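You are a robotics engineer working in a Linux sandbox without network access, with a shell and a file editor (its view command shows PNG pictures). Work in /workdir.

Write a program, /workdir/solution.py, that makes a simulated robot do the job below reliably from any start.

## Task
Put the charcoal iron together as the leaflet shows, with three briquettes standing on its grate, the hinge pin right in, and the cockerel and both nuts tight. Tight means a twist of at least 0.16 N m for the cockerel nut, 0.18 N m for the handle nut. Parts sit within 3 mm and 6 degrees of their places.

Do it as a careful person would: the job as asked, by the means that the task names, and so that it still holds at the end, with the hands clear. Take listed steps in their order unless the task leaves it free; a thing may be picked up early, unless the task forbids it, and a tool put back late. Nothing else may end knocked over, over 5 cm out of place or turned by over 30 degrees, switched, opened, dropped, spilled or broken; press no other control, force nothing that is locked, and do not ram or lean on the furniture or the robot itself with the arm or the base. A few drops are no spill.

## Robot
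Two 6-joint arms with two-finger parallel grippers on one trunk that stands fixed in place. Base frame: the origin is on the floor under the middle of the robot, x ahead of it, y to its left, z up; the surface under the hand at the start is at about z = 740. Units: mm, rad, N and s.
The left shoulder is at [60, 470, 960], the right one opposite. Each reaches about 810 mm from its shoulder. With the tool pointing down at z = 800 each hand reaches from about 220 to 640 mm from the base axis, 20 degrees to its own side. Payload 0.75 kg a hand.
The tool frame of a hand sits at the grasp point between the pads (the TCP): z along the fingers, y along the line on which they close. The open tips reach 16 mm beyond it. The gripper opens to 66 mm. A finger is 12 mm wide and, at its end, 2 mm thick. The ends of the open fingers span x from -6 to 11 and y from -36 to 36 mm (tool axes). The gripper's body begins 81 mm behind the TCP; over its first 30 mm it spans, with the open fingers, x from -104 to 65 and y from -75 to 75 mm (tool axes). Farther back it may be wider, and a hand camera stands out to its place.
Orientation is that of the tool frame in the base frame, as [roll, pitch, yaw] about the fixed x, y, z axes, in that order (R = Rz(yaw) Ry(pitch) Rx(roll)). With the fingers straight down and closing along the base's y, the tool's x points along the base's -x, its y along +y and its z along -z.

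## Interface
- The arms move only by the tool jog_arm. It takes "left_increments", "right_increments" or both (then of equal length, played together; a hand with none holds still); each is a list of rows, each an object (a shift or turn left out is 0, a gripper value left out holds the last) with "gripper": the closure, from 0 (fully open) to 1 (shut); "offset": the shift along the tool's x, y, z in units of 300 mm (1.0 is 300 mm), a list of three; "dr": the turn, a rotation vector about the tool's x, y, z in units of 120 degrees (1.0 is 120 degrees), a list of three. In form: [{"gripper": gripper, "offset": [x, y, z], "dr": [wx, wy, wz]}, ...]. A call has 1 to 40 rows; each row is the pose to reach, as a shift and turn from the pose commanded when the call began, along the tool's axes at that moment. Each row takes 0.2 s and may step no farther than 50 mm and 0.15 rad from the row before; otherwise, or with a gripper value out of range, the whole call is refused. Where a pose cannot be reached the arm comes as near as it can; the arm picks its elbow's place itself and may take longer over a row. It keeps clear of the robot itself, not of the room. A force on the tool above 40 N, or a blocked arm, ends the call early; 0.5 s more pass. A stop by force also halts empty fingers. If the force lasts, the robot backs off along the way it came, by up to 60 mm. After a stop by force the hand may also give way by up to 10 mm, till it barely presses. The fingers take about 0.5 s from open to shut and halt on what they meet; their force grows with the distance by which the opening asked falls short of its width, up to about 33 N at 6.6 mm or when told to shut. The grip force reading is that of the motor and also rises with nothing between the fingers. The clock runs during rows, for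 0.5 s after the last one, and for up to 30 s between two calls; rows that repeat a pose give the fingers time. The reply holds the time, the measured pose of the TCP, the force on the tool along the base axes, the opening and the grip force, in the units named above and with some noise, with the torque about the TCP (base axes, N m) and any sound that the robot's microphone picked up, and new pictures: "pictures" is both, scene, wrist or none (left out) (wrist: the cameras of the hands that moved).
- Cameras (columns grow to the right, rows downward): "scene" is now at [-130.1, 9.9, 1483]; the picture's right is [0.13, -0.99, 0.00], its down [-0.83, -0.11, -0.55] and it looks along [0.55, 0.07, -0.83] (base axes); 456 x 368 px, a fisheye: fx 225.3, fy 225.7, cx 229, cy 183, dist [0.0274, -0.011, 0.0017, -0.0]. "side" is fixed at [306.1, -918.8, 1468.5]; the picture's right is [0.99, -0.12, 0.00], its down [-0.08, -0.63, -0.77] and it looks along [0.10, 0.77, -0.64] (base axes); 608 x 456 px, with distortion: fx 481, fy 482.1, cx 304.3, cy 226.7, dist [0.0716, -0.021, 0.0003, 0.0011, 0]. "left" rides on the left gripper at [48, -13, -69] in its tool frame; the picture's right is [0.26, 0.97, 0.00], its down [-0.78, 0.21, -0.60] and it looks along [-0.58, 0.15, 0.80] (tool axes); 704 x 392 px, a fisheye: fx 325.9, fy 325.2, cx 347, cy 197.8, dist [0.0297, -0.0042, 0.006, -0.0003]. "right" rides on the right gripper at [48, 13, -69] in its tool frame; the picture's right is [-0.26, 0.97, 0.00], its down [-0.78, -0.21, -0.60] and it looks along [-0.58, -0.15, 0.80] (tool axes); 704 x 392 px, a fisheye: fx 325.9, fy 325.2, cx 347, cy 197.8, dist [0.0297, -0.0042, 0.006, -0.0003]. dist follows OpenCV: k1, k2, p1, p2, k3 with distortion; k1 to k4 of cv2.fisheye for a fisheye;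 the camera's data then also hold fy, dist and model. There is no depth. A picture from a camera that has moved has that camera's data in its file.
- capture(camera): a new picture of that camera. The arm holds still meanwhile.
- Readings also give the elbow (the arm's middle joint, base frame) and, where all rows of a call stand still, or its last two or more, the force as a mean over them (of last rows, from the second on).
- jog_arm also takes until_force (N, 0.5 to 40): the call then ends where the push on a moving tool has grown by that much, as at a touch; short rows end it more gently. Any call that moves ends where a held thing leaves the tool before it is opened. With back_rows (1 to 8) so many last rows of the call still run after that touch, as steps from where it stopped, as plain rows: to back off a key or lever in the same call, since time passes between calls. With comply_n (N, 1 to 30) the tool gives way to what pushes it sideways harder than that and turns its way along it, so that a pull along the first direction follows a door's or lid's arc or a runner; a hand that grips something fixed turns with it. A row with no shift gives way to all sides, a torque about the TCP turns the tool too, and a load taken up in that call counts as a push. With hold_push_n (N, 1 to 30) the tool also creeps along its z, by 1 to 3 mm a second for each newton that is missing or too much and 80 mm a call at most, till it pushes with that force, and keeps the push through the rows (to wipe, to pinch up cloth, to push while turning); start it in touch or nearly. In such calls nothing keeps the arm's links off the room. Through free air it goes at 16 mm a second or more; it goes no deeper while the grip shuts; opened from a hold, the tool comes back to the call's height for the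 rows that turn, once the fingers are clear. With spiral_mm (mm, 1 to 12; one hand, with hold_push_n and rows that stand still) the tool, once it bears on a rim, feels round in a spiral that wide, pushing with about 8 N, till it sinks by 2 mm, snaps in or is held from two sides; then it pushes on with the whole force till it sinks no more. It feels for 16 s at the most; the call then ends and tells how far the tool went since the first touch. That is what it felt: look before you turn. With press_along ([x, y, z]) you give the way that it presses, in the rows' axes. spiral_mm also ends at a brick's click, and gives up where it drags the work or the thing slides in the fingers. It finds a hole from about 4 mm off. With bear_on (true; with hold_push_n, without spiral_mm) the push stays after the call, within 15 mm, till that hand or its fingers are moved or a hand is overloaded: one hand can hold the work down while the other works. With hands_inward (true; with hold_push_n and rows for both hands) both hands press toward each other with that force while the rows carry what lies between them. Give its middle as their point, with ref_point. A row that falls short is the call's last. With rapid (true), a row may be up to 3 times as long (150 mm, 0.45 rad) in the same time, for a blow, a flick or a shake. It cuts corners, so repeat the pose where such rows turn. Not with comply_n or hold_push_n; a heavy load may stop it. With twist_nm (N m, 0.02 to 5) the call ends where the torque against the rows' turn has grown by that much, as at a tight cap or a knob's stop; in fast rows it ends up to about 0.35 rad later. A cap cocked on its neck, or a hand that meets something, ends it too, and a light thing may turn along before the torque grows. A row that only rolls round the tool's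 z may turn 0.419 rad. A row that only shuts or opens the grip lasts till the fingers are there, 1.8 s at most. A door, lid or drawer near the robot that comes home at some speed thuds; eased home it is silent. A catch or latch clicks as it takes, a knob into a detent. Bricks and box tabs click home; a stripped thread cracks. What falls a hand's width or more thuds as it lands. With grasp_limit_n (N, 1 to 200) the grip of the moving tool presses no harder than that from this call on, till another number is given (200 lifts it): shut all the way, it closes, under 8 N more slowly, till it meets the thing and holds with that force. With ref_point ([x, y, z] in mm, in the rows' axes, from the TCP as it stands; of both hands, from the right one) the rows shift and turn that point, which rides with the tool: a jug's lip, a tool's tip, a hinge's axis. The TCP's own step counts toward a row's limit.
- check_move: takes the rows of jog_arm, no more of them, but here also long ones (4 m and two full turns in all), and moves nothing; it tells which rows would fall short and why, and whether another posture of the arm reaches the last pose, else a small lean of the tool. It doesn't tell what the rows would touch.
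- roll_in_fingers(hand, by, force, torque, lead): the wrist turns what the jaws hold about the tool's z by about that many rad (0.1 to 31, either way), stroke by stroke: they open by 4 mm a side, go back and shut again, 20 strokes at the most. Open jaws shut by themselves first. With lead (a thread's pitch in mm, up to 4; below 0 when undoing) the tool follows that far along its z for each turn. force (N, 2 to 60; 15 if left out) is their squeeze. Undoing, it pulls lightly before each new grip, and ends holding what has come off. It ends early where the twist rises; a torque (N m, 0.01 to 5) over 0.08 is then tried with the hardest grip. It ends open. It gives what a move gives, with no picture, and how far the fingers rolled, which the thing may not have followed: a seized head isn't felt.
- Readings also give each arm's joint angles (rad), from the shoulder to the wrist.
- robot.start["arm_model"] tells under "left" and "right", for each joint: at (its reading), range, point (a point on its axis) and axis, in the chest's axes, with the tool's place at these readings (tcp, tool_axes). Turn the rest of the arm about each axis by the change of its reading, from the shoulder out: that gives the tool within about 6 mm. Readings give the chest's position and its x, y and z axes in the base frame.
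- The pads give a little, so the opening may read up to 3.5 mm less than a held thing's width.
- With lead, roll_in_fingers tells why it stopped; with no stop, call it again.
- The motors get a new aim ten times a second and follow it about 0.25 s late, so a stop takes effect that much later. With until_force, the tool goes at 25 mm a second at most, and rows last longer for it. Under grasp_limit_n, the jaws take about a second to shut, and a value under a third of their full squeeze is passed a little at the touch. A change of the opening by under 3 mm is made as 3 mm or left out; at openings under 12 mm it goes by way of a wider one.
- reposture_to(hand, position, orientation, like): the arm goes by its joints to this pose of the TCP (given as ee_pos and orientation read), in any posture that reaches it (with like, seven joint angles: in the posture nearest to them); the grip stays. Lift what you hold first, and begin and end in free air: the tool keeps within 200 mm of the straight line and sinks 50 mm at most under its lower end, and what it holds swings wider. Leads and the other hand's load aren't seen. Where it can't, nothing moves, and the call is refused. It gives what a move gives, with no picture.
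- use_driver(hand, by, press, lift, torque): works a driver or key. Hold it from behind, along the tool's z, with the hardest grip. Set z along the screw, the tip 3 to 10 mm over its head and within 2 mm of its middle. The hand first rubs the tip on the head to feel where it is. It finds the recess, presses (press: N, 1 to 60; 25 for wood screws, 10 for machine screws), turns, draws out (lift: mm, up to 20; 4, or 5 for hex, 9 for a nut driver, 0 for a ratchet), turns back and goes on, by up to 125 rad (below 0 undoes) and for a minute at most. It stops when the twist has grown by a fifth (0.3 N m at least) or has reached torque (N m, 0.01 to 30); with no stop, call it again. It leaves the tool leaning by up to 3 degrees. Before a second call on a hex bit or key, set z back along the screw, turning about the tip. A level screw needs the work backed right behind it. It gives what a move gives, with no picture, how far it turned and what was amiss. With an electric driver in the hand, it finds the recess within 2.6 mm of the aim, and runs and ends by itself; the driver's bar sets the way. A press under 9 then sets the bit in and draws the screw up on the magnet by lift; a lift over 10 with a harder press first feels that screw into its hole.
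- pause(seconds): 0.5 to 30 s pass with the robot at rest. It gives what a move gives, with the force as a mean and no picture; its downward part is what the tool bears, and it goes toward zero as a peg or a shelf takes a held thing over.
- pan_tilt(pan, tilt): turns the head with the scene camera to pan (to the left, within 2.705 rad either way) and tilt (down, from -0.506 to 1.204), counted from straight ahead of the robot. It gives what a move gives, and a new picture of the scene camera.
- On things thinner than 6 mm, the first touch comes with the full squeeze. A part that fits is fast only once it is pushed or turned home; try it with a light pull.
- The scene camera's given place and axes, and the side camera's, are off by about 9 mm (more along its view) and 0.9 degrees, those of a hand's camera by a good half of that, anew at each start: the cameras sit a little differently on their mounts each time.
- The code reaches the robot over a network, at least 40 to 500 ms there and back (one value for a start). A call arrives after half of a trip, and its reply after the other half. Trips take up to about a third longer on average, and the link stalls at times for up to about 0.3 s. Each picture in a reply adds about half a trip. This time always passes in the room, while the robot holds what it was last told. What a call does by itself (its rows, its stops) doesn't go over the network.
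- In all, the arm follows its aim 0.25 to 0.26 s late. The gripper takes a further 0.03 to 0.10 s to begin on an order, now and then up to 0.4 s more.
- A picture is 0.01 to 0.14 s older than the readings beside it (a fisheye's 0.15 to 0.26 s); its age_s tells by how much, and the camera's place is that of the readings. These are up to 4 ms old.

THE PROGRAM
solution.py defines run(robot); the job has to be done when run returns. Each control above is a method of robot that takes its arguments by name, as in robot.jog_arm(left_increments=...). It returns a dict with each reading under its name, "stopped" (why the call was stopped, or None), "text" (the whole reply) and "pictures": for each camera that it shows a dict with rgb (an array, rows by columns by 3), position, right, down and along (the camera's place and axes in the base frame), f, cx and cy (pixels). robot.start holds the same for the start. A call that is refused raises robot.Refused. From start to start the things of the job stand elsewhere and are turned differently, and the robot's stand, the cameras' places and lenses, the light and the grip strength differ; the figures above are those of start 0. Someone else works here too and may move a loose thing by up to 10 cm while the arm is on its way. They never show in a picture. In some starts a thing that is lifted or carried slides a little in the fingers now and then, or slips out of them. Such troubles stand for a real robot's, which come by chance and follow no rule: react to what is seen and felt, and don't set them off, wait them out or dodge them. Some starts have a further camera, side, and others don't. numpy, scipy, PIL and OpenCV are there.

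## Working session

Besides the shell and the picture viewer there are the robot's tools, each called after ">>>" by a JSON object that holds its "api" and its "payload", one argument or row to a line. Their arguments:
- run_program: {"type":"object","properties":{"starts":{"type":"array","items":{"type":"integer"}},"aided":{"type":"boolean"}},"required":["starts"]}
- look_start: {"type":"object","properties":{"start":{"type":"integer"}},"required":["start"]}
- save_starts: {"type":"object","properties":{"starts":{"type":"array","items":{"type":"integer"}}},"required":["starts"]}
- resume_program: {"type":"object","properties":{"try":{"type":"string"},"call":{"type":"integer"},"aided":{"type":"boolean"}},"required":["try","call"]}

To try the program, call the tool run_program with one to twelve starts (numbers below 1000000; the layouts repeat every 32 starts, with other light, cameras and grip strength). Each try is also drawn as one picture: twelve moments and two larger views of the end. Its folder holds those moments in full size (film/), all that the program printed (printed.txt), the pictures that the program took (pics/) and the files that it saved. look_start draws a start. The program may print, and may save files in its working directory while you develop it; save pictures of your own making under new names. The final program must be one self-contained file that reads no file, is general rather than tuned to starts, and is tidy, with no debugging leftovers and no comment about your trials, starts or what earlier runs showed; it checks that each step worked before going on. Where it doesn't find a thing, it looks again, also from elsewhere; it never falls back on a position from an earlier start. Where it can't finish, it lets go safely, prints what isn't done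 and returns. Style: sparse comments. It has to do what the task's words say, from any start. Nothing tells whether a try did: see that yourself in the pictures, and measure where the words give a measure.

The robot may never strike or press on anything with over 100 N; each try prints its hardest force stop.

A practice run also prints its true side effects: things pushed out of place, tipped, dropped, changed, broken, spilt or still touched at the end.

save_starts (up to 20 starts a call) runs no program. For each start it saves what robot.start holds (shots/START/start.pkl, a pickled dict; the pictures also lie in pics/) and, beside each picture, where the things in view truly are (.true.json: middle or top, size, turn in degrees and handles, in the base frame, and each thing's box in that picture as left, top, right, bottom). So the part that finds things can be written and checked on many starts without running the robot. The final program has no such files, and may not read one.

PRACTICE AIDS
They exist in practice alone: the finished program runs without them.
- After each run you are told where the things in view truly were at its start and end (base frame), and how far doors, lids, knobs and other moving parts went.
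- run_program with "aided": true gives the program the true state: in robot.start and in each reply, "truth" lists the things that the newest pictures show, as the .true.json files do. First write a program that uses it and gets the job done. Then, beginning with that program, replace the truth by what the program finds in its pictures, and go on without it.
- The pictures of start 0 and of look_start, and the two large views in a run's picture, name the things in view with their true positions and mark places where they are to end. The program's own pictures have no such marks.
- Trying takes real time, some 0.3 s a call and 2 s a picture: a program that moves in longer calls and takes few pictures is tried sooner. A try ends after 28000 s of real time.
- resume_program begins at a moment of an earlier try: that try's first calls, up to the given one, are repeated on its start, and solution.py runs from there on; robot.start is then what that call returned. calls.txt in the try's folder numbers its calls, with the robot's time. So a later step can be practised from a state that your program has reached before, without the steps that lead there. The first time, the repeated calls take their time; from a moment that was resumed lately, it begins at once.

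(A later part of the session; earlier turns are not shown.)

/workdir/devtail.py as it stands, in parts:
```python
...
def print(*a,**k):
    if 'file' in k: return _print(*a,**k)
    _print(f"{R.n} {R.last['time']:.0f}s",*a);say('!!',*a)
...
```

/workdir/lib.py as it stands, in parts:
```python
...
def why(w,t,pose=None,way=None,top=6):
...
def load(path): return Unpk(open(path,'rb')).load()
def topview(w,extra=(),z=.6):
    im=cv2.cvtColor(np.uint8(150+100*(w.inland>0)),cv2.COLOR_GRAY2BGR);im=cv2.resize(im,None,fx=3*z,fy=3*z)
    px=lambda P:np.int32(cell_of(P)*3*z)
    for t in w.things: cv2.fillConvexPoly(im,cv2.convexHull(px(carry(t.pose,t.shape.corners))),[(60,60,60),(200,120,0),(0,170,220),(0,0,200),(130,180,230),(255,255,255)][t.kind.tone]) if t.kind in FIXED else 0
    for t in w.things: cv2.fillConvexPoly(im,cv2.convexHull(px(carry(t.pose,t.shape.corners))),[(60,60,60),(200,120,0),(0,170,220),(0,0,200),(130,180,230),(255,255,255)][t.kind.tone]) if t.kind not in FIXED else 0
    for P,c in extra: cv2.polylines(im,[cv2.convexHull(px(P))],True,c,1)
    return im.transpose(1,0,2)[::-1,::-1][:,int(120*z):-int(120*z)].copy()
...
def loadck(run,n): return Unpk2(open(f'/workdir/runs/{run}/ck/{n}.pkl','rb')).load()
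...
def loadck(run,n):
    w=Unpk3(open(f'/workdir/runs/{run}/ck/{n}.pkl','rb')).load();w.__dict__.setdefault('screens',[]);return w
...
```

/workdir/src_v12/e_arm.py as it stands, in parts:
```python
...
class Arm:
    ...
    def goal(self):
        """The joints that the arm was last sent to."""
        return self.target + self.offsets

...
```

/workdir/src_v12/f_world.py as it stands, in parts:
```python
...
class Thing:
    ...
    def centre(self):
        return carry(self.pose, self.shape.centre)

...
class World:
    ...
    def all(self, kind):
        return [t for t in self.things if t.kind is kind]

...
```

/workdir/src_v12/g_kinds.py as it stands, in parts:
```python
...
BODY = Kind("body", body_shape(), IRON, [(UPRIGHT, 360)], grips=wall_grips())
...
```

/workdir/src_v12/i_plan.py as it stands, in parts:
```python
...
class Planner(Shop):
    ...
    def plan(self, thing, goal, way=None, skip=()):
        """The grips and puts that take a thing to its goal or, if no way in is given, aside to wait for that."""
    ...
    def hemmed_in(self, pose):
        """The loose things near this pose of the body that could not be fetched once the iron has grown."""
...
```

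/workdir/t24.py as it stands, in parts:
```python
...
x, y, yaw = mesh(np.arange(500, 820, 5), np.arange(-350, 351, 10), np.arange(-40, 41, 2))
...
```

```bash
cd /workdir; grep -E " drag [lr]|dragged" runs/038_start211/trace.txt | cut -c1-160 | sed -n 48,90p; cat > t34.py <<'E'
exec(open('/workdir/lib.py').read())
w=loadck('038_start211',325)
b=w.all(BODY)[0]
print(w.awkward and [a[:2,3] for a in w.awkward], w.stuck, w.defied)
for t in w.things: print(t.kind.name,t.centre.round(),t.parent and t.parent.kind.name)
h=w.hemmed_in(b.pose);print([(t.kind.name,t.centre.round()) for t in h])
for t in h:
    print(w.plan(t,w.goal(t.kind,b.pose)))
    why(w,t)
cv2.imwrite('v/a.png',topview(w,z=1.2))
E
OMP_NUM_THREADS=1 python3 t34.py
```

```text
461 1158s dragged [439. -86.]-27 hand [437. -83.]-27 plan [429. -80.]-30
468 1175s drag r gap17.6 F[  2. -12.   4.] [-31.2  25.4  -0.9] [-0.2  1.3  2.6] None
468 1175s drag r gap17.6 F[  2. -12.   4.] [-31.2  25.4  -0.9] [-0.2  1.3  2.6] None
472 1185s dragged [427. -71.]-34 hand [429. -72.]-35 plan [396. -44.]-32
479 1201s drag r gap17.6 F[16.  3. -5.] [-36.4  26.5  -0.1] [0.2 1.1 1.4] None
479 1201s drag r gap17.6 F[16.  3. -5.] [-36.4  26.5  -0.1] [0.2 1.1 1.4] None
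483 1210s dragged [426. -72.]-34 hand [428. -73.]-35 plan [390. -45.]-34
490 1227s drag r gap17.6 F[16.  5. -6.] [-31.8  24.3  -0. ] [0.4 1.1 2. ] None
490 1227s drag r gap17.6 F[16.  5. -6.] [-31.8  24.3  -0. ] [0.4 1.1 2. ] None
494 1235s dragged [421. -71.]-35 hand [422. -72.]-36 plan [389. -47.]-34
501 1252s drag r gap17.6 F[ -1. -17.   0.] [-38.8  24.8   0.8] [-0.3  1.1  4.4] None
501 1252s drag r gap17.6 F[ -1. -17.   0.] [-38.8  24.8   0.8] [-0.3  1.1  4.4] None
505 1262s dragged [393. -16.]-40 hand [393. -18.]-40 plan [354.  10.]-35
512 1279s drag r gap17.6 F[ 6. 17. -7.] [ 19.4 -17.   -2. ] [ 0.3 -0.5 -3.3] None
513 1281s drag r gap17.6 F[ 0. 18. -6.] [ 37.9 -32.   -2.1] [ 0.2 -1.1 -4.1] None
518 1292s dragged [415. -63.]-39 hand [415. -62.]-40 plan [408. -60.]-44
525 1308s drag r gap17.6 F[-13.   0.  -0.] [ 33.7 -27.6   0.6] [ 0.1 -1.5 -0.9] None
525 1308s drag r gap17.6 F[-13.   0.  -0.] [ 33.7 -27.6   0.6] [ 0.1 -1.5 -0.9] None
529 1318s dragged [415. -63.]-39 hand [415. -62.]-38 plan [450. -91.]-39
536 1334s drag r gap17.6 F[-15.  -3.   4.] [ 34.2 -29.   -0.5] [-0.4 -1.2 -0.9] None
536 1334s drag r gap17.6 F[-15.  -3.   4.] [ 34.2 -29.   -0.5] [-0.4 -1.2 -0.9] None
540 1344s dragged [415. -63.]-39 hand [414. -61.]-38 plan [450. -91.]-39
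547 1360s drag r gap17.6 F[-10.   4.   2.] [ 33.9 -28.2  -0.9] [-0.3 -1.3 -1. ] None
547 1360s drag r gap17.6 F[-10.   4.   2.] [ 33.9 -28.2  -0.9] [-0.3 -1.3 -1. ] None
551 1369s dragged [415. -63.]-39 hand [414. -62.]-38 plan [450. -91.]-39
558 1385s drag r gap17.6 F[-14.  -1.   2.] [ 34.6 -29.2   0.1] [-0.1 -1.4 -0.9] None
558 1385s drag r gap17.6 F[-14.  -1.   2.] [ 34.6 -29.2   0.1] [-0.1 -1.4 -0.9] None
562 1395s dragged [416. -61.]-39 hand [414. -60.]-38 plan [450. -91.]-39
569 1411s drag r gap17.6 F[-16.  -3.   0.] [ 35.1 -27.5   2.5] [-0.6 -1.2 -1.1] None
569 1411s drag r gap17.6 F[-16.  -3.   0.] [ 35.1 -27.5   2.5] [-0.6 -1.2 -1.1] None
573 1421s dragged [415. -63.]-39 hand [414. -61.]-38 plan [451. -90.]-39
580 1437s drag r gap17.6 F[-15.  -1.   1.] [ 33.7 -27.8   0.1] [ 0.1 -1.2 -1.1] None
580 1437s drag r gap17.6 F[-15.  -1.   1.] [ 33.7 -27.8   0.1] [ 0.1 -1.2 -1.1] None
584 1447s dragged [416. -63.]-39 hand [415. -62.]-38 plan [450. -91.]-39
591 1463s drag r gap17.6 F[-15.  -1.  -1.] [ 35.4 -28.3   0.1] [-0.1 -1.4 -0.8] None
591 1463s drag r gap17.6 F[-15.  -1.  -1.] [ 35.4 -28.3   0.1] [-0.1 -1.4 -0.8] None
595 1472s dragged [415. -63.]-39 hand [413. -61.]-38 plan [451. -91.]-39
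602 1489s drag r gap17.6 F[-13.   0.   2.] [ 35.1 -28.6   2.7] [-0.5 -1.3 -1.2] None
602 1489s drag r gap17.6 F[-13.   0.   2.] [ 35.1 -28.6   2.7] [-0.5 -1.3 -1.2] None
606 1498s dragged [415. -64.]-39 hand [413. -62.]-38 plan [450. -92.]-39
613 1515s drag r gap17.6 F[-16.  -2.   0.] [ 36.1 -28.1   3.1] [-0.8 -1.2 -1.3] None
613 1515s drag r gap17.6 F[-16.  -2.   0.] [ 36.1 -28.1   3.1] [-0.8 -1.2 -1.3] None
617 1525s dragged [414. -64.]-38 hand [412. -63.]-37 plan [450. -92.]-39
[array([293.86, -89.56])] [] Counter()
lid [393. -96. 869.] body
body [393. -97. 788.] None
grate [380. -96. 780.] body
board [ 395. -300.  752.] None
leaflet [787.  -3. 874.] None
shield [ 567. -321.  759.] None
stand [ 567. -320.  749.] None
briquette [423. -98. 783.] body
briquette [328. -92. 783.] body
briquette [375. -95. 783.] body
handle [609. -54. 752.] None
nut [ 526. -432.  747.] None
nut [ 508. -499.  747.] None
shutter [287. -89. 780.] body
cockerel [ 360. -294.  758.] None
hinge pin [ 436. -371.  756.] None
short sleeve [ 282. -317.  750.] None
short sleeve [ 290. -507.  750.] None
long sleeve [ 279. -272.  759.] None
long sleeve [ 417. -218.  767.] None
[('handle', array([609., -54., 752.]))]
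None
  handle [609. -54. 752.] 0 options
```

View /workdir/v/a.png

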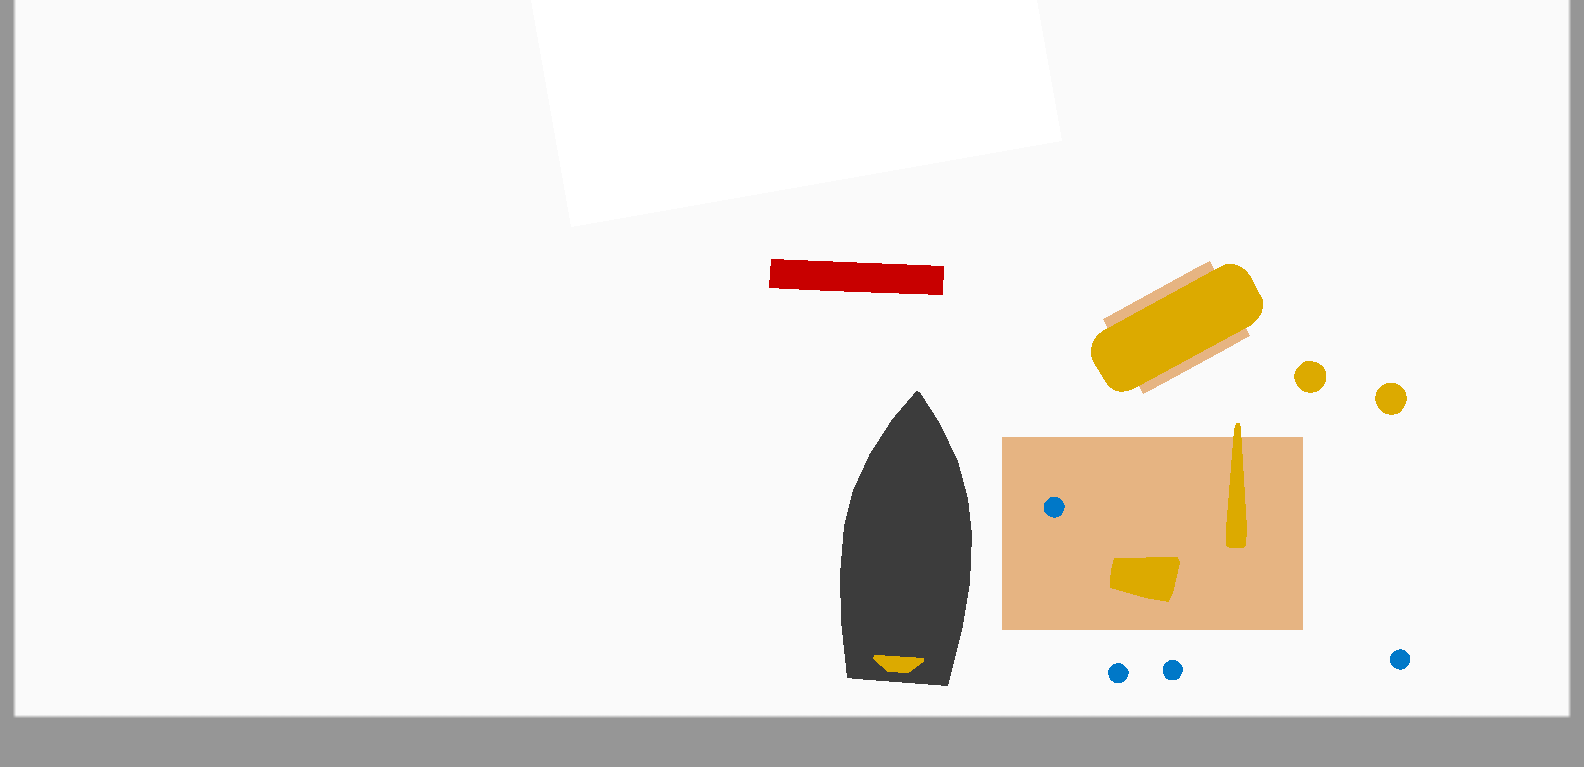

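```bash
cd /workdir; awk '$1>=130' runs/038_start214/trace.txt | cut -c1-190 | head -70; ls runs/038_start214/dbg | tr '\n' ' ' | tail -c 700; cat sheet.py; python3 - <<'E'
import pickle
TR=pickle.load(open('/workdir/truth0.pkl','rb'))
for l in (19,22): print([(x['name'],x['centre']) for x in TR[l] if 'handle' in x['name'] and 'wood' in x['name'] or 'shutter' in x['name']])
E
```

```text
132 419s look r shutter:0.77/0.71[-1.1  0.1 -0.8][ 0.3  0.5 -0.4]
132 419s == CK 0 cpu105
132 419s plan shutter[ 488. -480.  746.] r35@[ 488. -480.] r55@[350. -32.]
133 424s look r shutter:0.85/0.69[-1.5  0.2 -1.2][ 0.1 -1.  -0.4]
134 426s look r shutter:0.83/0.95[-0.5  1.  -0.4][ 0.2 -0.3 -0.3]
135 428s look r shutter:0.79/0.78[-0.2  0.5 -0.3][ 0.  -0.2 -0.1]
137 431s reached r gap28.0 F[-5.  1.  5.] [-0.6  0.  -0.4]
138 432s close r gap17.2 F[-5.  1.  6.] w17.6
139 435s look r shutter:0.73/0.67[-1.2  0.3  0.3][-0.5  0.3 -0.3]
139 435s == CK 0 cpu105
139 435s plan shutter[ 489. -479.  798.] r34@[ 489. -479.] r55@[350. -32.]
141 444s !! Trying again: the right arm was halted: stopped in row 16 (right hand): the held thing left the tool; the commanded pose is now the measured one
141 444s lost shutter[396. -88. 882.]
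142 445s == CK 0 cpu105
144 450s identify missing []
147 462s among shutter 35.8 [0. 0. 1.]
147 462s plan shutter[511. -83. 746.] r20@[511. -83.] r20@[ 430. -150.] r35@[ 430. -150.] r55@[350. -32.]
151 483s look r shutter:0.55/1.00[ 0.1  0.2 -0.8][ 3.  -3.3  0.9]
152 486s look r shutter:-
153 488s !! Trying again: the shutter seems to have moved
153 488s == CK 0 cpu107
153 488s plan shutter[511. -82. 746.] r20@[511. -82.] r20@[ 490. -150.] r35@[ 490. -150.] r55@[350. -32.]
155 499s look r shutter:0.41/0.55[ 5.5 -0.8 -1.2][-3.1 -0.8 -1.3]
156 501s look r shutter:0.35/0.60[ 2.2 -0.1 -2.5][-2.4 -2.1 -3. ]
157 503s look r shutter:0.40/0.60[ 2.9  0.3 -0.8][-0.9 -0.6 -4.5]
159 506s reached r gap28.0 F[-0.  2. 12.] [-4.1 -2.7 -9.3]
160 508s !! Trying again: the fingers did not get round the shutter
160 508s == CK 0 cpu108
160 508s plan shutter[511. -83. 746.] r20@[511. -83.] r20@[ 430. -150.] r35@[ 430. -150.] r55@[350. -32.]
162 520s look r shutter:0.57/1.00[2.8 1.5 0.4][0.4 0.7 1.2]
163 522s look r shutter:0.44/0.65[ 0.7  1.5 -3.5][-1.5 -0.6  2.5]
164 524s look r shutter:0.44/0.60[-0.5  1.  -2.5][-0.9 -1.2 -1.7]
166 527s reached r gap27.8 F[-5. -5. 12.] [ -4.4  -2.6 -10.1]
167 529s !! Trying again: the fingers did not get round the shutter
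167 529s == CK 0 cpu109
167 529s plan shutter[512. -79. 745.] r41@[512. -79.] r40@[ 340. -150.] r35@[ 340. -150.] r55@[350. -32.]
168 532s look r shutter:0.48/1.00[ 1.4 -1.   0.2][ 0.  -5.1 -1.9]
169 535s look r shutter:0.49/0.65[ 0.6  0.8 -1.8][ 0.5 -1.9 -2.2]
170 537s look r shutter:0.42/0.51[0.3 2.1 1. ][ 0.2 -1.2 -1.8]
172 540s reached r gap28.0 F[-4. -4. 16.] [ -3.8  -2.  -10.9]
173 542s !! Trying again: the fingers did not get round the shutter
173 542s == CK 0 cpu110
173 542s plan shutter[513. -79. 745.] r25@[513. -79.] r25@[ 520. -150.] r35@[ 520. -150.] r55@[350. -32.]
177 561s look r shutter:0.47/1.00[-0.6  1.6  1.3][-0.3  2.3 -0.3]
178 563s look r shutter:0.41/0.76[ 0.4 -0.4  1.4][-3.   0.3  1.9]
179 565s look r shutter:0.41/0.66[ 1.1 -0.6 -0.4][-0.1 -0.3  2.9]
181 568s reached r gap21.0 F[-9. -7.  9.] [-1.8 -1.7 -5.9]
182 570s !! Trying again: the fingers did not get round the shutter
182 570s == CK 0 cpu111
182 570s plan shutter[513. -79. 745.] r21@[513. -79.] r20@[ 490. -150.] r35@[ 490. -150.] r55@[351. -32.]
184 578s look r shutter:0.42/0.53[ 6.1  2.7 -2.5][-2.3 -1.2 -4. ]
184 578s lost shutter[513. -78. 745.]
184 578s !! Trying again: the shutter is not where it was
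184 578s == CK 0 cpu111
186 586s identify missing []
189 599s among shutter 28.4 [0. 0. 1.]
189 599s plan shutter[515. -75. 746.] r25@[515. -75.] r65@[351. -32.]
193 621s look r shutter:0.49/1.00[-1.1  1.5  4.8][-1.   7.5 -1.9]
194 623s look r shutter:0.69/0.81[-0.8  1.6  4.3][-0.1  0.2 -2.2]
195 625s look r shutter:0.63/0.72[0.  0.4 2.9][-0.2 -0.6 -1. ]
197 628s reached r gap28.0 F[0. 1. 2.] [-0.5 -1.7 -2.4]
198 630s close r gap0.0 F[2. 1. 2.] w17.6
200 633s !! Trying again: the shutter was not gripped well
200 633s == CK 0 cpu114
200 633s plan shutter[516. -75. 747.] r25@[516. -75.] r65@[350. -32.]
201 635s look r shutter:0.63/1.00[-0.1  0.5  3.8][-1.4  6.  -0.5]
202 638s look r shutter:0.69/0.79[-0.3  0.1  2.5][-0.4 -0.4 -0.5]
203 639s look r shutter:0.66/0.72[0.1 0.1 2. ][ 0.3 -0.7 -0.2]
205 642s reached r gap28.0 F[-5. -6.  2.] [1.1 0.5 1.2]
206 644s close r gap0.0 F[0. 0. 1.] w17.6
0028.jpg 0029.jpg 0030.jpg 0034.jpg 0037.jpg 0044.jpg 0046.jpg 0047.jpg 0048.jpg 0052.jpg 0053.jpg 0061.jpg 0064.jpg 0065.jpg 0066.jpg 0070.jpg 0073.jpg 0080.jpg 0084.jpg 0085.jpg 0086.jpg 0096.jpg 0097.jpg 0100.jpg 0101.jpg 0102.jpg 0112.jpg 0114.jpg 0116.jpg 0117.jpg 0118.jpg 0122.jpg 0125.jpg 0132.jpg 0133.jpg 0134.jpg 0135.jpg 0139.jpg 0151.jpg 0152.jpg 0155.jpg 0156.jpg 0157.jpg 0162.jpg 0163.jpg 0164.jpg 0168.jpg 0169.jpg 0170.jpg 0177.jpg 0178.jpg 0179.jpg 0184.jpg 0193.jpg 0194.jpg 0195.jpg 0201.jpg 0202.jpg 0203.jpg 0209.jpg 0210.jpg 0211.jpg 0217.jpg 0218.jpg 0219.jpg 0225.jpg 0226.jpg 0227.jpg import sys,cv2,numpy as np,glob
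# sheet.py run n1,n2,.. [crop x0,y0,x1,y1 of 1056x588] [scale]
run=glob.glob(f'/workdir/runs/{sys.argv[1]}*')[0] if '_' not in sys.argv[1] else f'/workdir/runs/{sys.argv[1]}'
c=list(map(int,sys.argv[3].split(','))) if len(sys.argv)>3 else [230,60,830,520];z=float(sys.argv[4]) if len(sys.argv)>4 else 1
ims=[]
for n in sys.argv[2].split(','):
    im=cv2.imread(f'{run}/dbg/{int(n):04d}.jpg')[c[1]:c[3],c[0]:c[2]];im=cv2.resize(im,None,fx=z,fy=z,interpolation=cv2.INTER_AREA if z<1 else cv2.INTER_CUBIC).copy()
    cv2.putText(im,n,(5,20),0,.7,(255,255,255),2);ims.append(im)
k=max(1,1850//ims[0].shape[1]);k=min(k,len(ims));ims+=[ims[0]*0]*(-len(ims)%k)
cv2.imwrite('/workdir/v/a.png',np.vstack([np.hstack(ims[i:i+k]) for i in range(0,len(ims),k)]))
[('air shutter', [293.0, -25.0, 746.0]), ('wooden handle', [603.0, -53.0, 752.0])]
[('air shutter', [687.0, -326.0, 746.0]), ('wooden handle', [388.0, -39.0, 752.0])]
```

```bash
cd /workdir; cat src/f_world.py; grep -n "def shutter_shape" -A12 src/c_parts.py; grep -n "class Kind" -A22 src/*.py | head -40
```

```text
# What is known of the things on the table

LIKELY = 0.42  # the least rating of a find
CELL = 3.0
GRID = np.stack(np.meshgrid(np.arange(201, 840, CELL), np.arange(-780, 780, CELL), TABLE), -1)[:, :, 0]


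def cell_of(P):
    return (P[..., :2] - GRID[0, 0, :2]) / CELL


class Kind:
    """A sort of part: how it looks, how it can lie, which turns leave it the same, and how it can be held.

    Each rest is a turn and the period of its heading. After a fall it may also lie in one of the tumbles,
    the first of which is a stop on the way to setting it upright.
    """

    def __init__(self, name, shape, tone, rests, count=1, same=(), grips=(), squeeze=40, weight=0.0, tumbles=()):
        self.name, self.shape, self.tone, self.count = name, shape, tone, count
        self.squeeze, self.weight = squeeze, weight
        middle = frame(shape.centre)
        self.same = np.array([middle @ S @ inv(middle) for S in same] or [np.eye(4)])
        self.grips = [g for group in grips for g in group]
        self.rests, self.tumbles = ([(self.laid(R), period) for R, period in ways] for ways in (rests, tumbles))

    def laid(self, R):
        coloured = self.shape.edges[self.shape.tone == self.tone, :2].reshape(-1, 3)
        T = frame(R=R[:3, :3]) @ frame(-(coloured.min(0) + coloured.max(0)) / 2)
        return shift(z=R[2, 3] - carry(T, self.shape.corners)[:, 2].min()) @ T


class Thing:
    """A part at a pose in the frame of its parent, which is an arm, another thing or, as None, the robot."""

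    def __init__(self, kind, local, slot):
        self.kind, self.shape, self.local, self.slot = kind, kind.shape, local, slot
        self.parent, self.grip, self.pads, self.misses, self.fumbles = None, None, None, 0, 0

    @property
    def pose(self):
        return self.local if self.parent is None else self.parent.pose @ self.local

    @property
    def centre(self):
        return carry(self.pose, self.shape.centre)

    @property
    def root(self):
        return self.parent.root if isinstance(self.parent, Thing) else self

    def doubt(self, mm, degrees):
        """A covariance in the thing's frame, given about its centre in the robot's axes or, if held, about the pads."""
        A = adjoint(inv(self.local) @ PAD if isinstance(self.parent, Arm) else inv(self.pose) @ frame(self.centre))
        return A @ spread(mm, degrees) @ A.T


class World:
    def __init__(self, robot):
        self.arms = Arm(robot, "left", 0), Arm(robot, "right", 12)
        self.things, self.screens, self.tints, self.fallen = [], [], {}, set()
        self.inland = np.full(GRID.shape[:2], 255, np.uint8)
        self.bounds = np.array([(0, -570, TABLE + 150), (690, 570, 2000)])
        self.P = np.zeros((24 + 6 * 24,) * 2)
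        for arm in self.arms:
            self.P[arm.slot, arm.slot] = np.diag((np.array([1, 1, 1, 3, 3, 3]) * DEG) ** 2)
            self.P[arm.mount_slot, arm.mount_slot] = spread((3, 3, 5.5), 0.3)

    def all(self, kind):
        return [t for t in self.things if t.kind is kind]

    def add(self, kind, pose, mm, degrees):
        taken = {t.slot.start for t in self.things}
        first = next(i for i in range(24, len(self.P), 6) if i not in taken)
        thing = Thing(kind, pose, slice(first, first + 6))
        self.things.append(thing)
        self.put(thing, None, pose, mm, degrees)
        return thing

    def put(self, thing, parent, local, mm, degrees):
        thing.parent, thing.local = parent, local
        self.P[thing.slot] = self.P[:, thing.slot] = 0
        self.loosen(thing, mm, degrees)

    def loosen(self, thing, mm, degrees):
        self.P[thing.slot, thing.slot] += thing.doubt(mm, degrees)

    def unsettle(self, thing, mm, degrees):
        """Allows for a thing having slid between the pads, or on the table."""
        if isinstance(thing.parent, Arm):
            self.loosen(thing, mm * np.array([1, 0.05, 1]), degrees * np.array([0.1, 1, 0.1 * (thing.kind is not COVER)]))
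        else:
            self.loosen(thing.root, mm * np.array([1, 1, 0.1]), degrees * np.array([0.05, 0.05, 1]))

    def jacobian(self, item, read=None):
        J = np.zeros((6, len(self.P)))
        if isinstance(item, Arm):
            J[:, item.slot] = item.jacobian((item.read if read is None else read) + item.offsets)
        elif item is not None:
            J = adjoint(inv(item.local)) @ self.jacobian(item.parent)
            J[:, item.slot] += np.eye(6)
        return J

    def correct(self, J, error, noise):
        gain = np.linalg.solve(J @ self.P @ J.T + noise, J @ self.P).T
        x = gain @ error
        self.P = self.P - gain @ (J @ self.P)
        self.P = (self.P + self.P.T) / 2
        for arm in self.arms:
            arm.offsets, arm.mount = arm.offsets + x[arm.slot], arm.mount @ twist(x[arm.mount_slot])
        for thing in self.things:
            thing.local = thing.local @ twist(x[thing.slot])

    def remember(self):
        return self.P.copy(), [(a, a.offsets, a.mount) for a in self.arms], [(t, t.local) for t in self.things]

    def restore(self, memory):
        self.P, self.things = memory[0].copy(), [t for t, _ in memory[2]]
        for arm, offsets, mount in memory[1]:
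            arm.offsets, arm.mount = offsets, mount
        for thing, local in memory[2]:
            thing.local = local

    # Seeing

    def camera(self, view):
        return forward(view.arm.side, view.read + view.arm.offsets) @ view.arm.mount

    def open_view(self, arm):
        """Prepares the newest picture of a hand, in which its own fingers tell where the camera sits."""
        view = View(arm.reply["pictures"][arm.name], self.tints.get(arm.name))
        self.tints[arm.name] = view.tint
        view.arm, view.read, view.seen = arm, arm.read, {}
        view.fingers = finger_shape(round(max(arm.gap, 0), 1))
        if arm.held is None and arm.gap > 60:
            J = np.zeros((6, len(self.P)))
            J[:, arm.mount_slot] = -adjoint(arm.mount)
            fit = view.seek(view.fingers, inv(arm.mount), J @ self.P @ J.T + spread(0.3, 0.05), pitch=8)
            if fit.score > 0.4 and fit.doubt < 25:
                self.correct(J, fit.error, fit.noise + spread(0.2, 0.3))
        view.whole = copy.copy(view)
        view.free = view.free * ~view.covered([(view.fingers, inv(arm.mount))], 0.9)
        return view

    def match(self, view, thing, mm=0.8, degrees=0.8, use=True):
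        """Fits a thing in a picture, and learns from the fit if it is a good one."""
        back = inv(self.camera(view))
        T = back @ thing.pose
        others = [(t.shape, t.pose) for t in self.things if t is not thing] + self.screens
        others = [(s, back @ U) for s, U in others if overlap(s, back @ U, thing.shape, T)]
        lens = view
        if thing.parent is view.arm:
            lens, others = view.whole, others + [(view.fingers, inv(view.arm.mount))]
        J = adjoint(inv(view.arm.mount)) @ self.jacobian(view.arm, view.read)
        J[:, view.arm.mount_slot] += np.eye(6)
        J = self.jacobian(thing) - adjoint(inv(T)) @ J
        S = J @ self.P @ J.T
        fit = lens.seek(thing.shape, T, S + thing.doubt(mm, degrees), others)
        if thing.kind is PIN:  # its thin grey shank shows only faintly
            fit.score *= 1.2
        loose = np.sqrt(np.trace(S[:3, :3])) > 12
        enough = fit.share > 0.15 + 0.3 * loose or (fit.count > 200 and fit.score > 0.6 * loose)
        fit.good = fit.score > 0.33 + 0.1 * loose and enough and fit.count > 25 and fit.doubt < 20
        if fit.good and use:
            def surprise():
                return fit.error @ np.linalg.solve(J @ self.P @ J.T + noise, fit.error)

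            sight = thing.shape.centre - inv(T)[:3, 3]
            noise = fit.noise + thing.doubt(0.15 + 0.0005 * norm(sight), 0.1 + 6 / thing.shape.radius)
            noise[:3, :3] += np.outer(sight, sight) * (0.001 + 0.14 / thing.shape.radius) ** 2
            noise += (thing.parent is view.arm) * thing.doubt((0.2, 0.4, 0.2), (0.6, 0.2, 0.6))
            noise *= max(0.6 / fit.score, 1) ** 2
            if surprise() > 25 and (thing.root is thing or thing.kind is COVER):
                self.unsettle(thing, 2 * mm, 2 * degrees)
            self.correct(J, fit.error, noise * max(surprise() / 15, 1) ** 2)
            view.seen[thing] = fit
        return fit

    def ground(self, kind, xy):
        """The height of what a thing at xy lies on, and whether it surely lies flat there."""
        for board in self.all(BOARD) if kind.shape.radius < 80 else ():
            beyond = (abs(carry(inv(board.pose), np.r_[xy, TABLE])[:2]) - [80, 125]).max()
            if beyond < kind.shape.radius:
                return TABLE + 8 * (beyond < 0), False
        return TABLE, kind not in (PIN, SHIELD, COCKEREL)

    def mask_known(self, views):
        for view in views:
            back = inv(self.camera(view))
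            known = [(t.shape, back @ t.pose) for t in self.things if t.kind is not BOARD]
            view.unexplained = view.free * ~view.covered(known + [(PLATFORM, back)], 3)

    def plan_of(self, views, tone, height, absent=False):
        """A map of the table: how well the pictures agree on a colour, or its absence, that no known thing explains."""
        like, weight = np.zeros(GRID.shape[:2]), np.full(GRID.shape[:2], 0.02)
        for view in views:
            Q = carry(inv(self.camera(view)), GRID + height * Z)
            uv = view.project(Q)
            w = view.shows(uv) * pick(view.unexplained, uv) * (300 / norm(Q, axis=2)) ** 3
            like += w * abs(absent - pick(view.like[tone], uv))
            weight += w
        return np.uint8(255 * like / weight)

    def map_room(self, views):
        """Finds the table's top and the leaflet that stands on it."""
        self.mask_known(views)
        bare, middle, options = self.plan_of(views, BARE, 0), shift(450), []
        for yaw in np.arange(-8, 8.1, 0.5):
            T = middle @ turn(Z, yaw) @ inv(middle)
            turned = np.pad(pick(bare, cell_of(carry(T, GRID))), ((1, 1), (0, 0)))
            near = turned[130:390, :60].mean(0)
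            along, across = np.gradient(near), np.gradient(turned[:, 40:170].mean(1))[1:-1]
            if near[0] > 0.75:  # the top reaches up to the robot's platform
                along[0] = 0.5
            across *= abs(GRID[:, 0, 1]) > 480
            edges = GRID[0, along.argmax(), 0], GRID[across[:260].argmax(), 0, 1], GRID[260 + across[260:].argmin(), 0, 1]
            options.append((2 * along.max() + np.ptp(across), edges, T))
        _, (front, right, left), T = max(options, key=lambda option: option[0])
        x, y, _ = carry(inv(T), GRID).transpose(2, 0, 1)
        self.inland = np.uint8(np.clip(np.min([x - front, y - right, left - y], 0), 0, 255))
        self.bounds = np.array([(0, right - 20, TABLE), (900, left + 20, 2000)])
        if left > shoulder(-1)[1] + 160:
            self.arms[0].low = LOW
        paper = self.plan_of(views, BARE, 2, absent=True)
        x, y, yaw = mesh(np.arange(500, 820, 5), np.arange(-350, 351, 10), np.arange(-40, 41, 2))
        feet = shift(x, y, TABLE) @ turn(Z, yaw)
        along = np.outer(np.linspace(-195, 195, 14), Y)
        ends = np.outer([-222, 222] * 2, Y) + np.outer([10, 10, 25, 25], X)
        beside, front, *behind = (pick(paper, cell_of(carry(feet, P))) for P in (ends, *(along + d * X for d in (-6, 6, 25, 50))))
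        score = np.maximum(behind[0] - front, 0).mean(1) + 0.5 * np.mean(behind, 2).min(0) - 0.3 * beside.mean(1)
        if score.max() > 0.5:
            self.add(LEAFLET, feet[score.argmax()], 0, 0)

    def clues(self, views, tone, size):
        """Places on the table, likeliest first, where something of this colour is not yet accounted for."""
        height = 25 if tone == IRON else 13
        like = np.float32(self.plan_of(views, tone, height)) / 255
        like = np.where(self.inland > 9, like, cv2.blur(like * (self.inland > 9), (5, 5)))
        like = cv2.GaussianBlur(like, (0, 0), size / 4 / CELL) - cv2.GaussianBlur(like, (0, 0), size / CELL)
        if tone == STEEL:
            like += np.max([self.plan_of(views, BORE, z + board) for z in (SHORT, LONG) for board in (0, 8)], 0) / 255 \
                * (self.inland > 3)
        peaks = np.argwhere((like >= cv2.dilate(like, np.ones((int(size / CELL) | 1,) * 2))) & (like > 0.12))
        return [GRID[i] + height * Z for i in sorted(map(tuple, peaks), key=lambda i: -like[i])]

    def lying(self, kind, point):
        """For each way in which a thing may lie at a point, its poses at all headings."""
        floor, step = shift(*point[:2], self.ground(kind, point[:2])[0]), 10 if kind.shape.radius > 50 else 15
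        return [floor @ turn(Z, np.arange(0, period, step)) @ rest
                for rest, period in kind.rests + kind.tumbles * (kind in self.fallen)]

    def guesses(self, options, point, views):
        """For kinds and their poses near a point, those that suit the pictures with the best look at it, best first."""
        def clearness(view):
            Q = carry(inv(self.camera(view)), point + np.c_[circle(0.7 * size, 12), np.zeros(12)])
            return view.shows(view.project(Q)).mean() ** 2 / norm(Q[0]) ** 2

        size = max(kind.shape.radius for kind, _ in options)
        found = []
        for view in sorted(views, key=clearness, reverse=True)[:2]:
            camera = self.camera(view)
            back = inv(camera)
            unsure = np.sqrt(np.trace(self.P[view.arm.slot, view.arm.slot]))
            for kind, poses in options:
                reach = view.f[0] * ((0.5 * kind.shape.radius + 6) / norm(point - camera[:3, 3]) + min(unsure, 0.06))
                best = [(*hit, T) for T in poses for hit in view.scan(kind.shape, back @ T, reach, keep=1)]
                for score, U, T in sorted(best, key=lambda b: -b[0])[:3]:
                    centre = carry(T, kind.shape.centre)
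                    ray = camera[:3, :3] @ carry(U, kind.shape.centre)
                    moved = camera[:3, 3] + ray * (centre[2] - camera[2, 3]) / ray[2] - centre
                    found.append((score, kind, frame(moved) @ T, view))
        return [guess for score, *guess in sorted(found, key=lambda f: -f[0]) if score > 0.3]

    def try_guess(self, kind, pose, first, views):
        """Adds a thing on trial and rates how well all the pictures bear it out."""
        height, flat = self.ground(kind, carry(pose, kind.shape.centre)[:2])
        flat &= np.isclose(carry(pose, kind.shape.corners)[:, 2].min(), height)
        thing = self.add(kind, pose, (1, 1, 0.3 if flat else 3), (0.2, 0.2, 7) if flat else (6, 6, 8))
        camera = self.jacobian(first.arm, first.read)
        self.loosen(thing, (4 + np.sqrt(np.trace((camera @ self.P @ camera.T)[:3, :3]))) * np.array([1, 1, 0]), 0)
        fits = [self.match(first, thing)]
        thing.rating = 0.0
        if fits[0].good:
            rest = sorted(views, key=lambda v: (v.arm is not first.arm, norm(self.camera(v)[:3, 3] - thing.centre)))
            rest.remove(first)
            fits += [self.match(v, thing) for v in rest]
            weights, scores = np.transpose([(f.count * f.share, f.score) for f in fits])
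            if kind.tumbles and kind in self.fallen:
                scores += [0.5 * v.hollowness(kind.shape, f.T) for v, f in zip([first, *rest], fits)]
            thing.rating = weights @ scores / (weights.sum() + 0.35 * kind.shape.radius)
            thing.rating *= all(t.shape.depth(carry(inv(t.pose), [thing.centre]))[0] > 0 for t in self.things if t is not thing)
        return thing

    def best_of(self, guesses, views):
        before, trials = self.remember(), [(0.0, None)]
        for guess in guesses:
            trials.append((self.try_guess(*guess, views).rating, guess))
            self.restore(before)
        return max(trials, key=lambda trial: trial[0])

    def discover(self, kinds, views, patience=1):
        """Looks in the pictures for those of these kinds that are still missing, and takes the plainest first."""
        def missing():
            return [kind for kind in kinds if len(self.all(kind)) < kind.count]

        def taken(point):
            return any(t.shape.depth(carry(inv(t.pose), [point - 12 * Z]))[0] < 6 for t in self.things if t.kind.tone == tone)

        if not missing():
            return
        self.mask_known(views)
        tone, size = kinds[0].tone, min(np.ptp(kind.shape.corners, axis=0)[:2].min() for kind in missing())
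        points = self.clues(views, tone, size)[:patience * (4 + 3 * len(kinds))]
        for needed in (0.6, LIKELY):
            likely = []
            for point in points:
                if missing() and not taken(point):
                    options = [(kind, np.concatenate(self.lying(kind, point))) for kind in missing()]
                    rating, guess = self.best_of(self.guesses(options, point, views)[:6], views)
                    if DEBUG and guess: print('   ', point, guess[0].name, round(rating, 2))
                    if rating > needed:
                        self.try_guess(*guess, views)
                    elif rating > LIKELY:
                        likely.append((rating, point))
            points = [point for _, point in sorted(likely, key=lambda trial: -trial[0])]


def overlap(a, A, b, B):
    """Whether shape a at A can hide some of shape b at B from the origin."""
    p, q = carry(A, a.centre), carry(B, b.centre)
    wide = np.arcsin(min(a.radius / norm(p), 1)) + np.arcsin(min(b.radius / norm(q), 1))
    return norm(p) - a.radius < norm(q) + b.radius and (angle(p, q) * DEG < wide or norm(p) < a.radius)
83:def shutter_shape():
84-    return Shape([prism(mirrored([0, 2.6, 46], [18.2, 20.8, 20.8]), 0, 2.6, BRASS),
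85-                  box((34.3, 45.6), (-8.8, 8.8), (2.6, 12.5), BRASS)])
86-
87-
88-def pin_shape():
89-    return Shape([lathe([(6, 0), (8, 2), (8, 16)], BRASS), lathe([(2.45, 16), (2.45, 99), (1.2, 104)], STEEL, 12)])
90-
91-
92-def cockerel_shape():
93-    lobes = [0, 1, 24, 25], [1, 2, 11, 22, 23, 24], [2, 3, 5, 7, 8, 9, 10, 11], [11, 12, 13, 21, 22], \
94-        [13, 14, 15, 16, 17, 19, 21]
95-    bird = [prism(BIRD, -3.5, 3.5, BRASS, solid=False)] + [prism(BIRD[i], -3.5, 3.5, BRASS, drawn=False) for i in lobes]
src/f_world.py:14:class Kind:
src/f_world.py-15-    """A sort of part: how it looks, how it can lie, which turns leave it the same, and how it can be held.
src/f_world.py-16-
src/f_world.py-17-    Each rest is a turn and the period of its heading. After a fall it may also lie in one of the tumbles,
src/f_world.py-18-    the first of which is a stop on the way to setting it upright.
src/f_world.py-19-    """
src/f_world.py-20-
src/f_world.py-21-    def __init__(self, name, shape, tone, rests, count=1, same=(), grips=(), squeeze=40, weight=0.0, tumbles=()):
src/f_world.py-22-        self.name, self.shape, self.tone, self.count = name, shape, tone, count
src/f_world.py-23-        self.squeeze, self.weight = squeeze, weight
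src/f_world.py-24-        middle = frame(shape.centre)
src/f_world.py-25-        self.same = np.array([middle @ S @ inv(middle) for S in same] or [np.eye(4)])
src/f_world.py-26-        self.grips = [g for group in grips for g in group]
src/f_world.py-27-        self.rests, self.tumbles = ([(self.laid(R), period) for R, period in ways] for ways in (rests, tumbles))
src/f_world.py-28-
src/f_world.py-29-    def laid(self, R):
src/f_world.py-30-        coloured = self.shape.edges[self.shape.tone == self.tone, :2].reshape(-1, 3)
src/f_world.py-31-        T = frame(R=R[:3, :3]) @ frame(-(coloured.min(0) + coloured.max(0)) / 2)
src/f_world.py-32-        return shift(z=R[2, 3] - carry(T, self.shape.corners)[:, 2].min()) @ T
src/f_world.py-33-
src/f_world.py-34-
src/f_world.py-35-class Thing:
src/f_world.py-36-    """A part at a pose in the frame of its parent, which is an arm, another thing or, as None, the robot."""
```

```bash
cd /workdir; python3 sheet.py 038_start214 151,155,163,169,178,184,193,194,195 330,130,730,430 1.5
```

```text
(no output)
```

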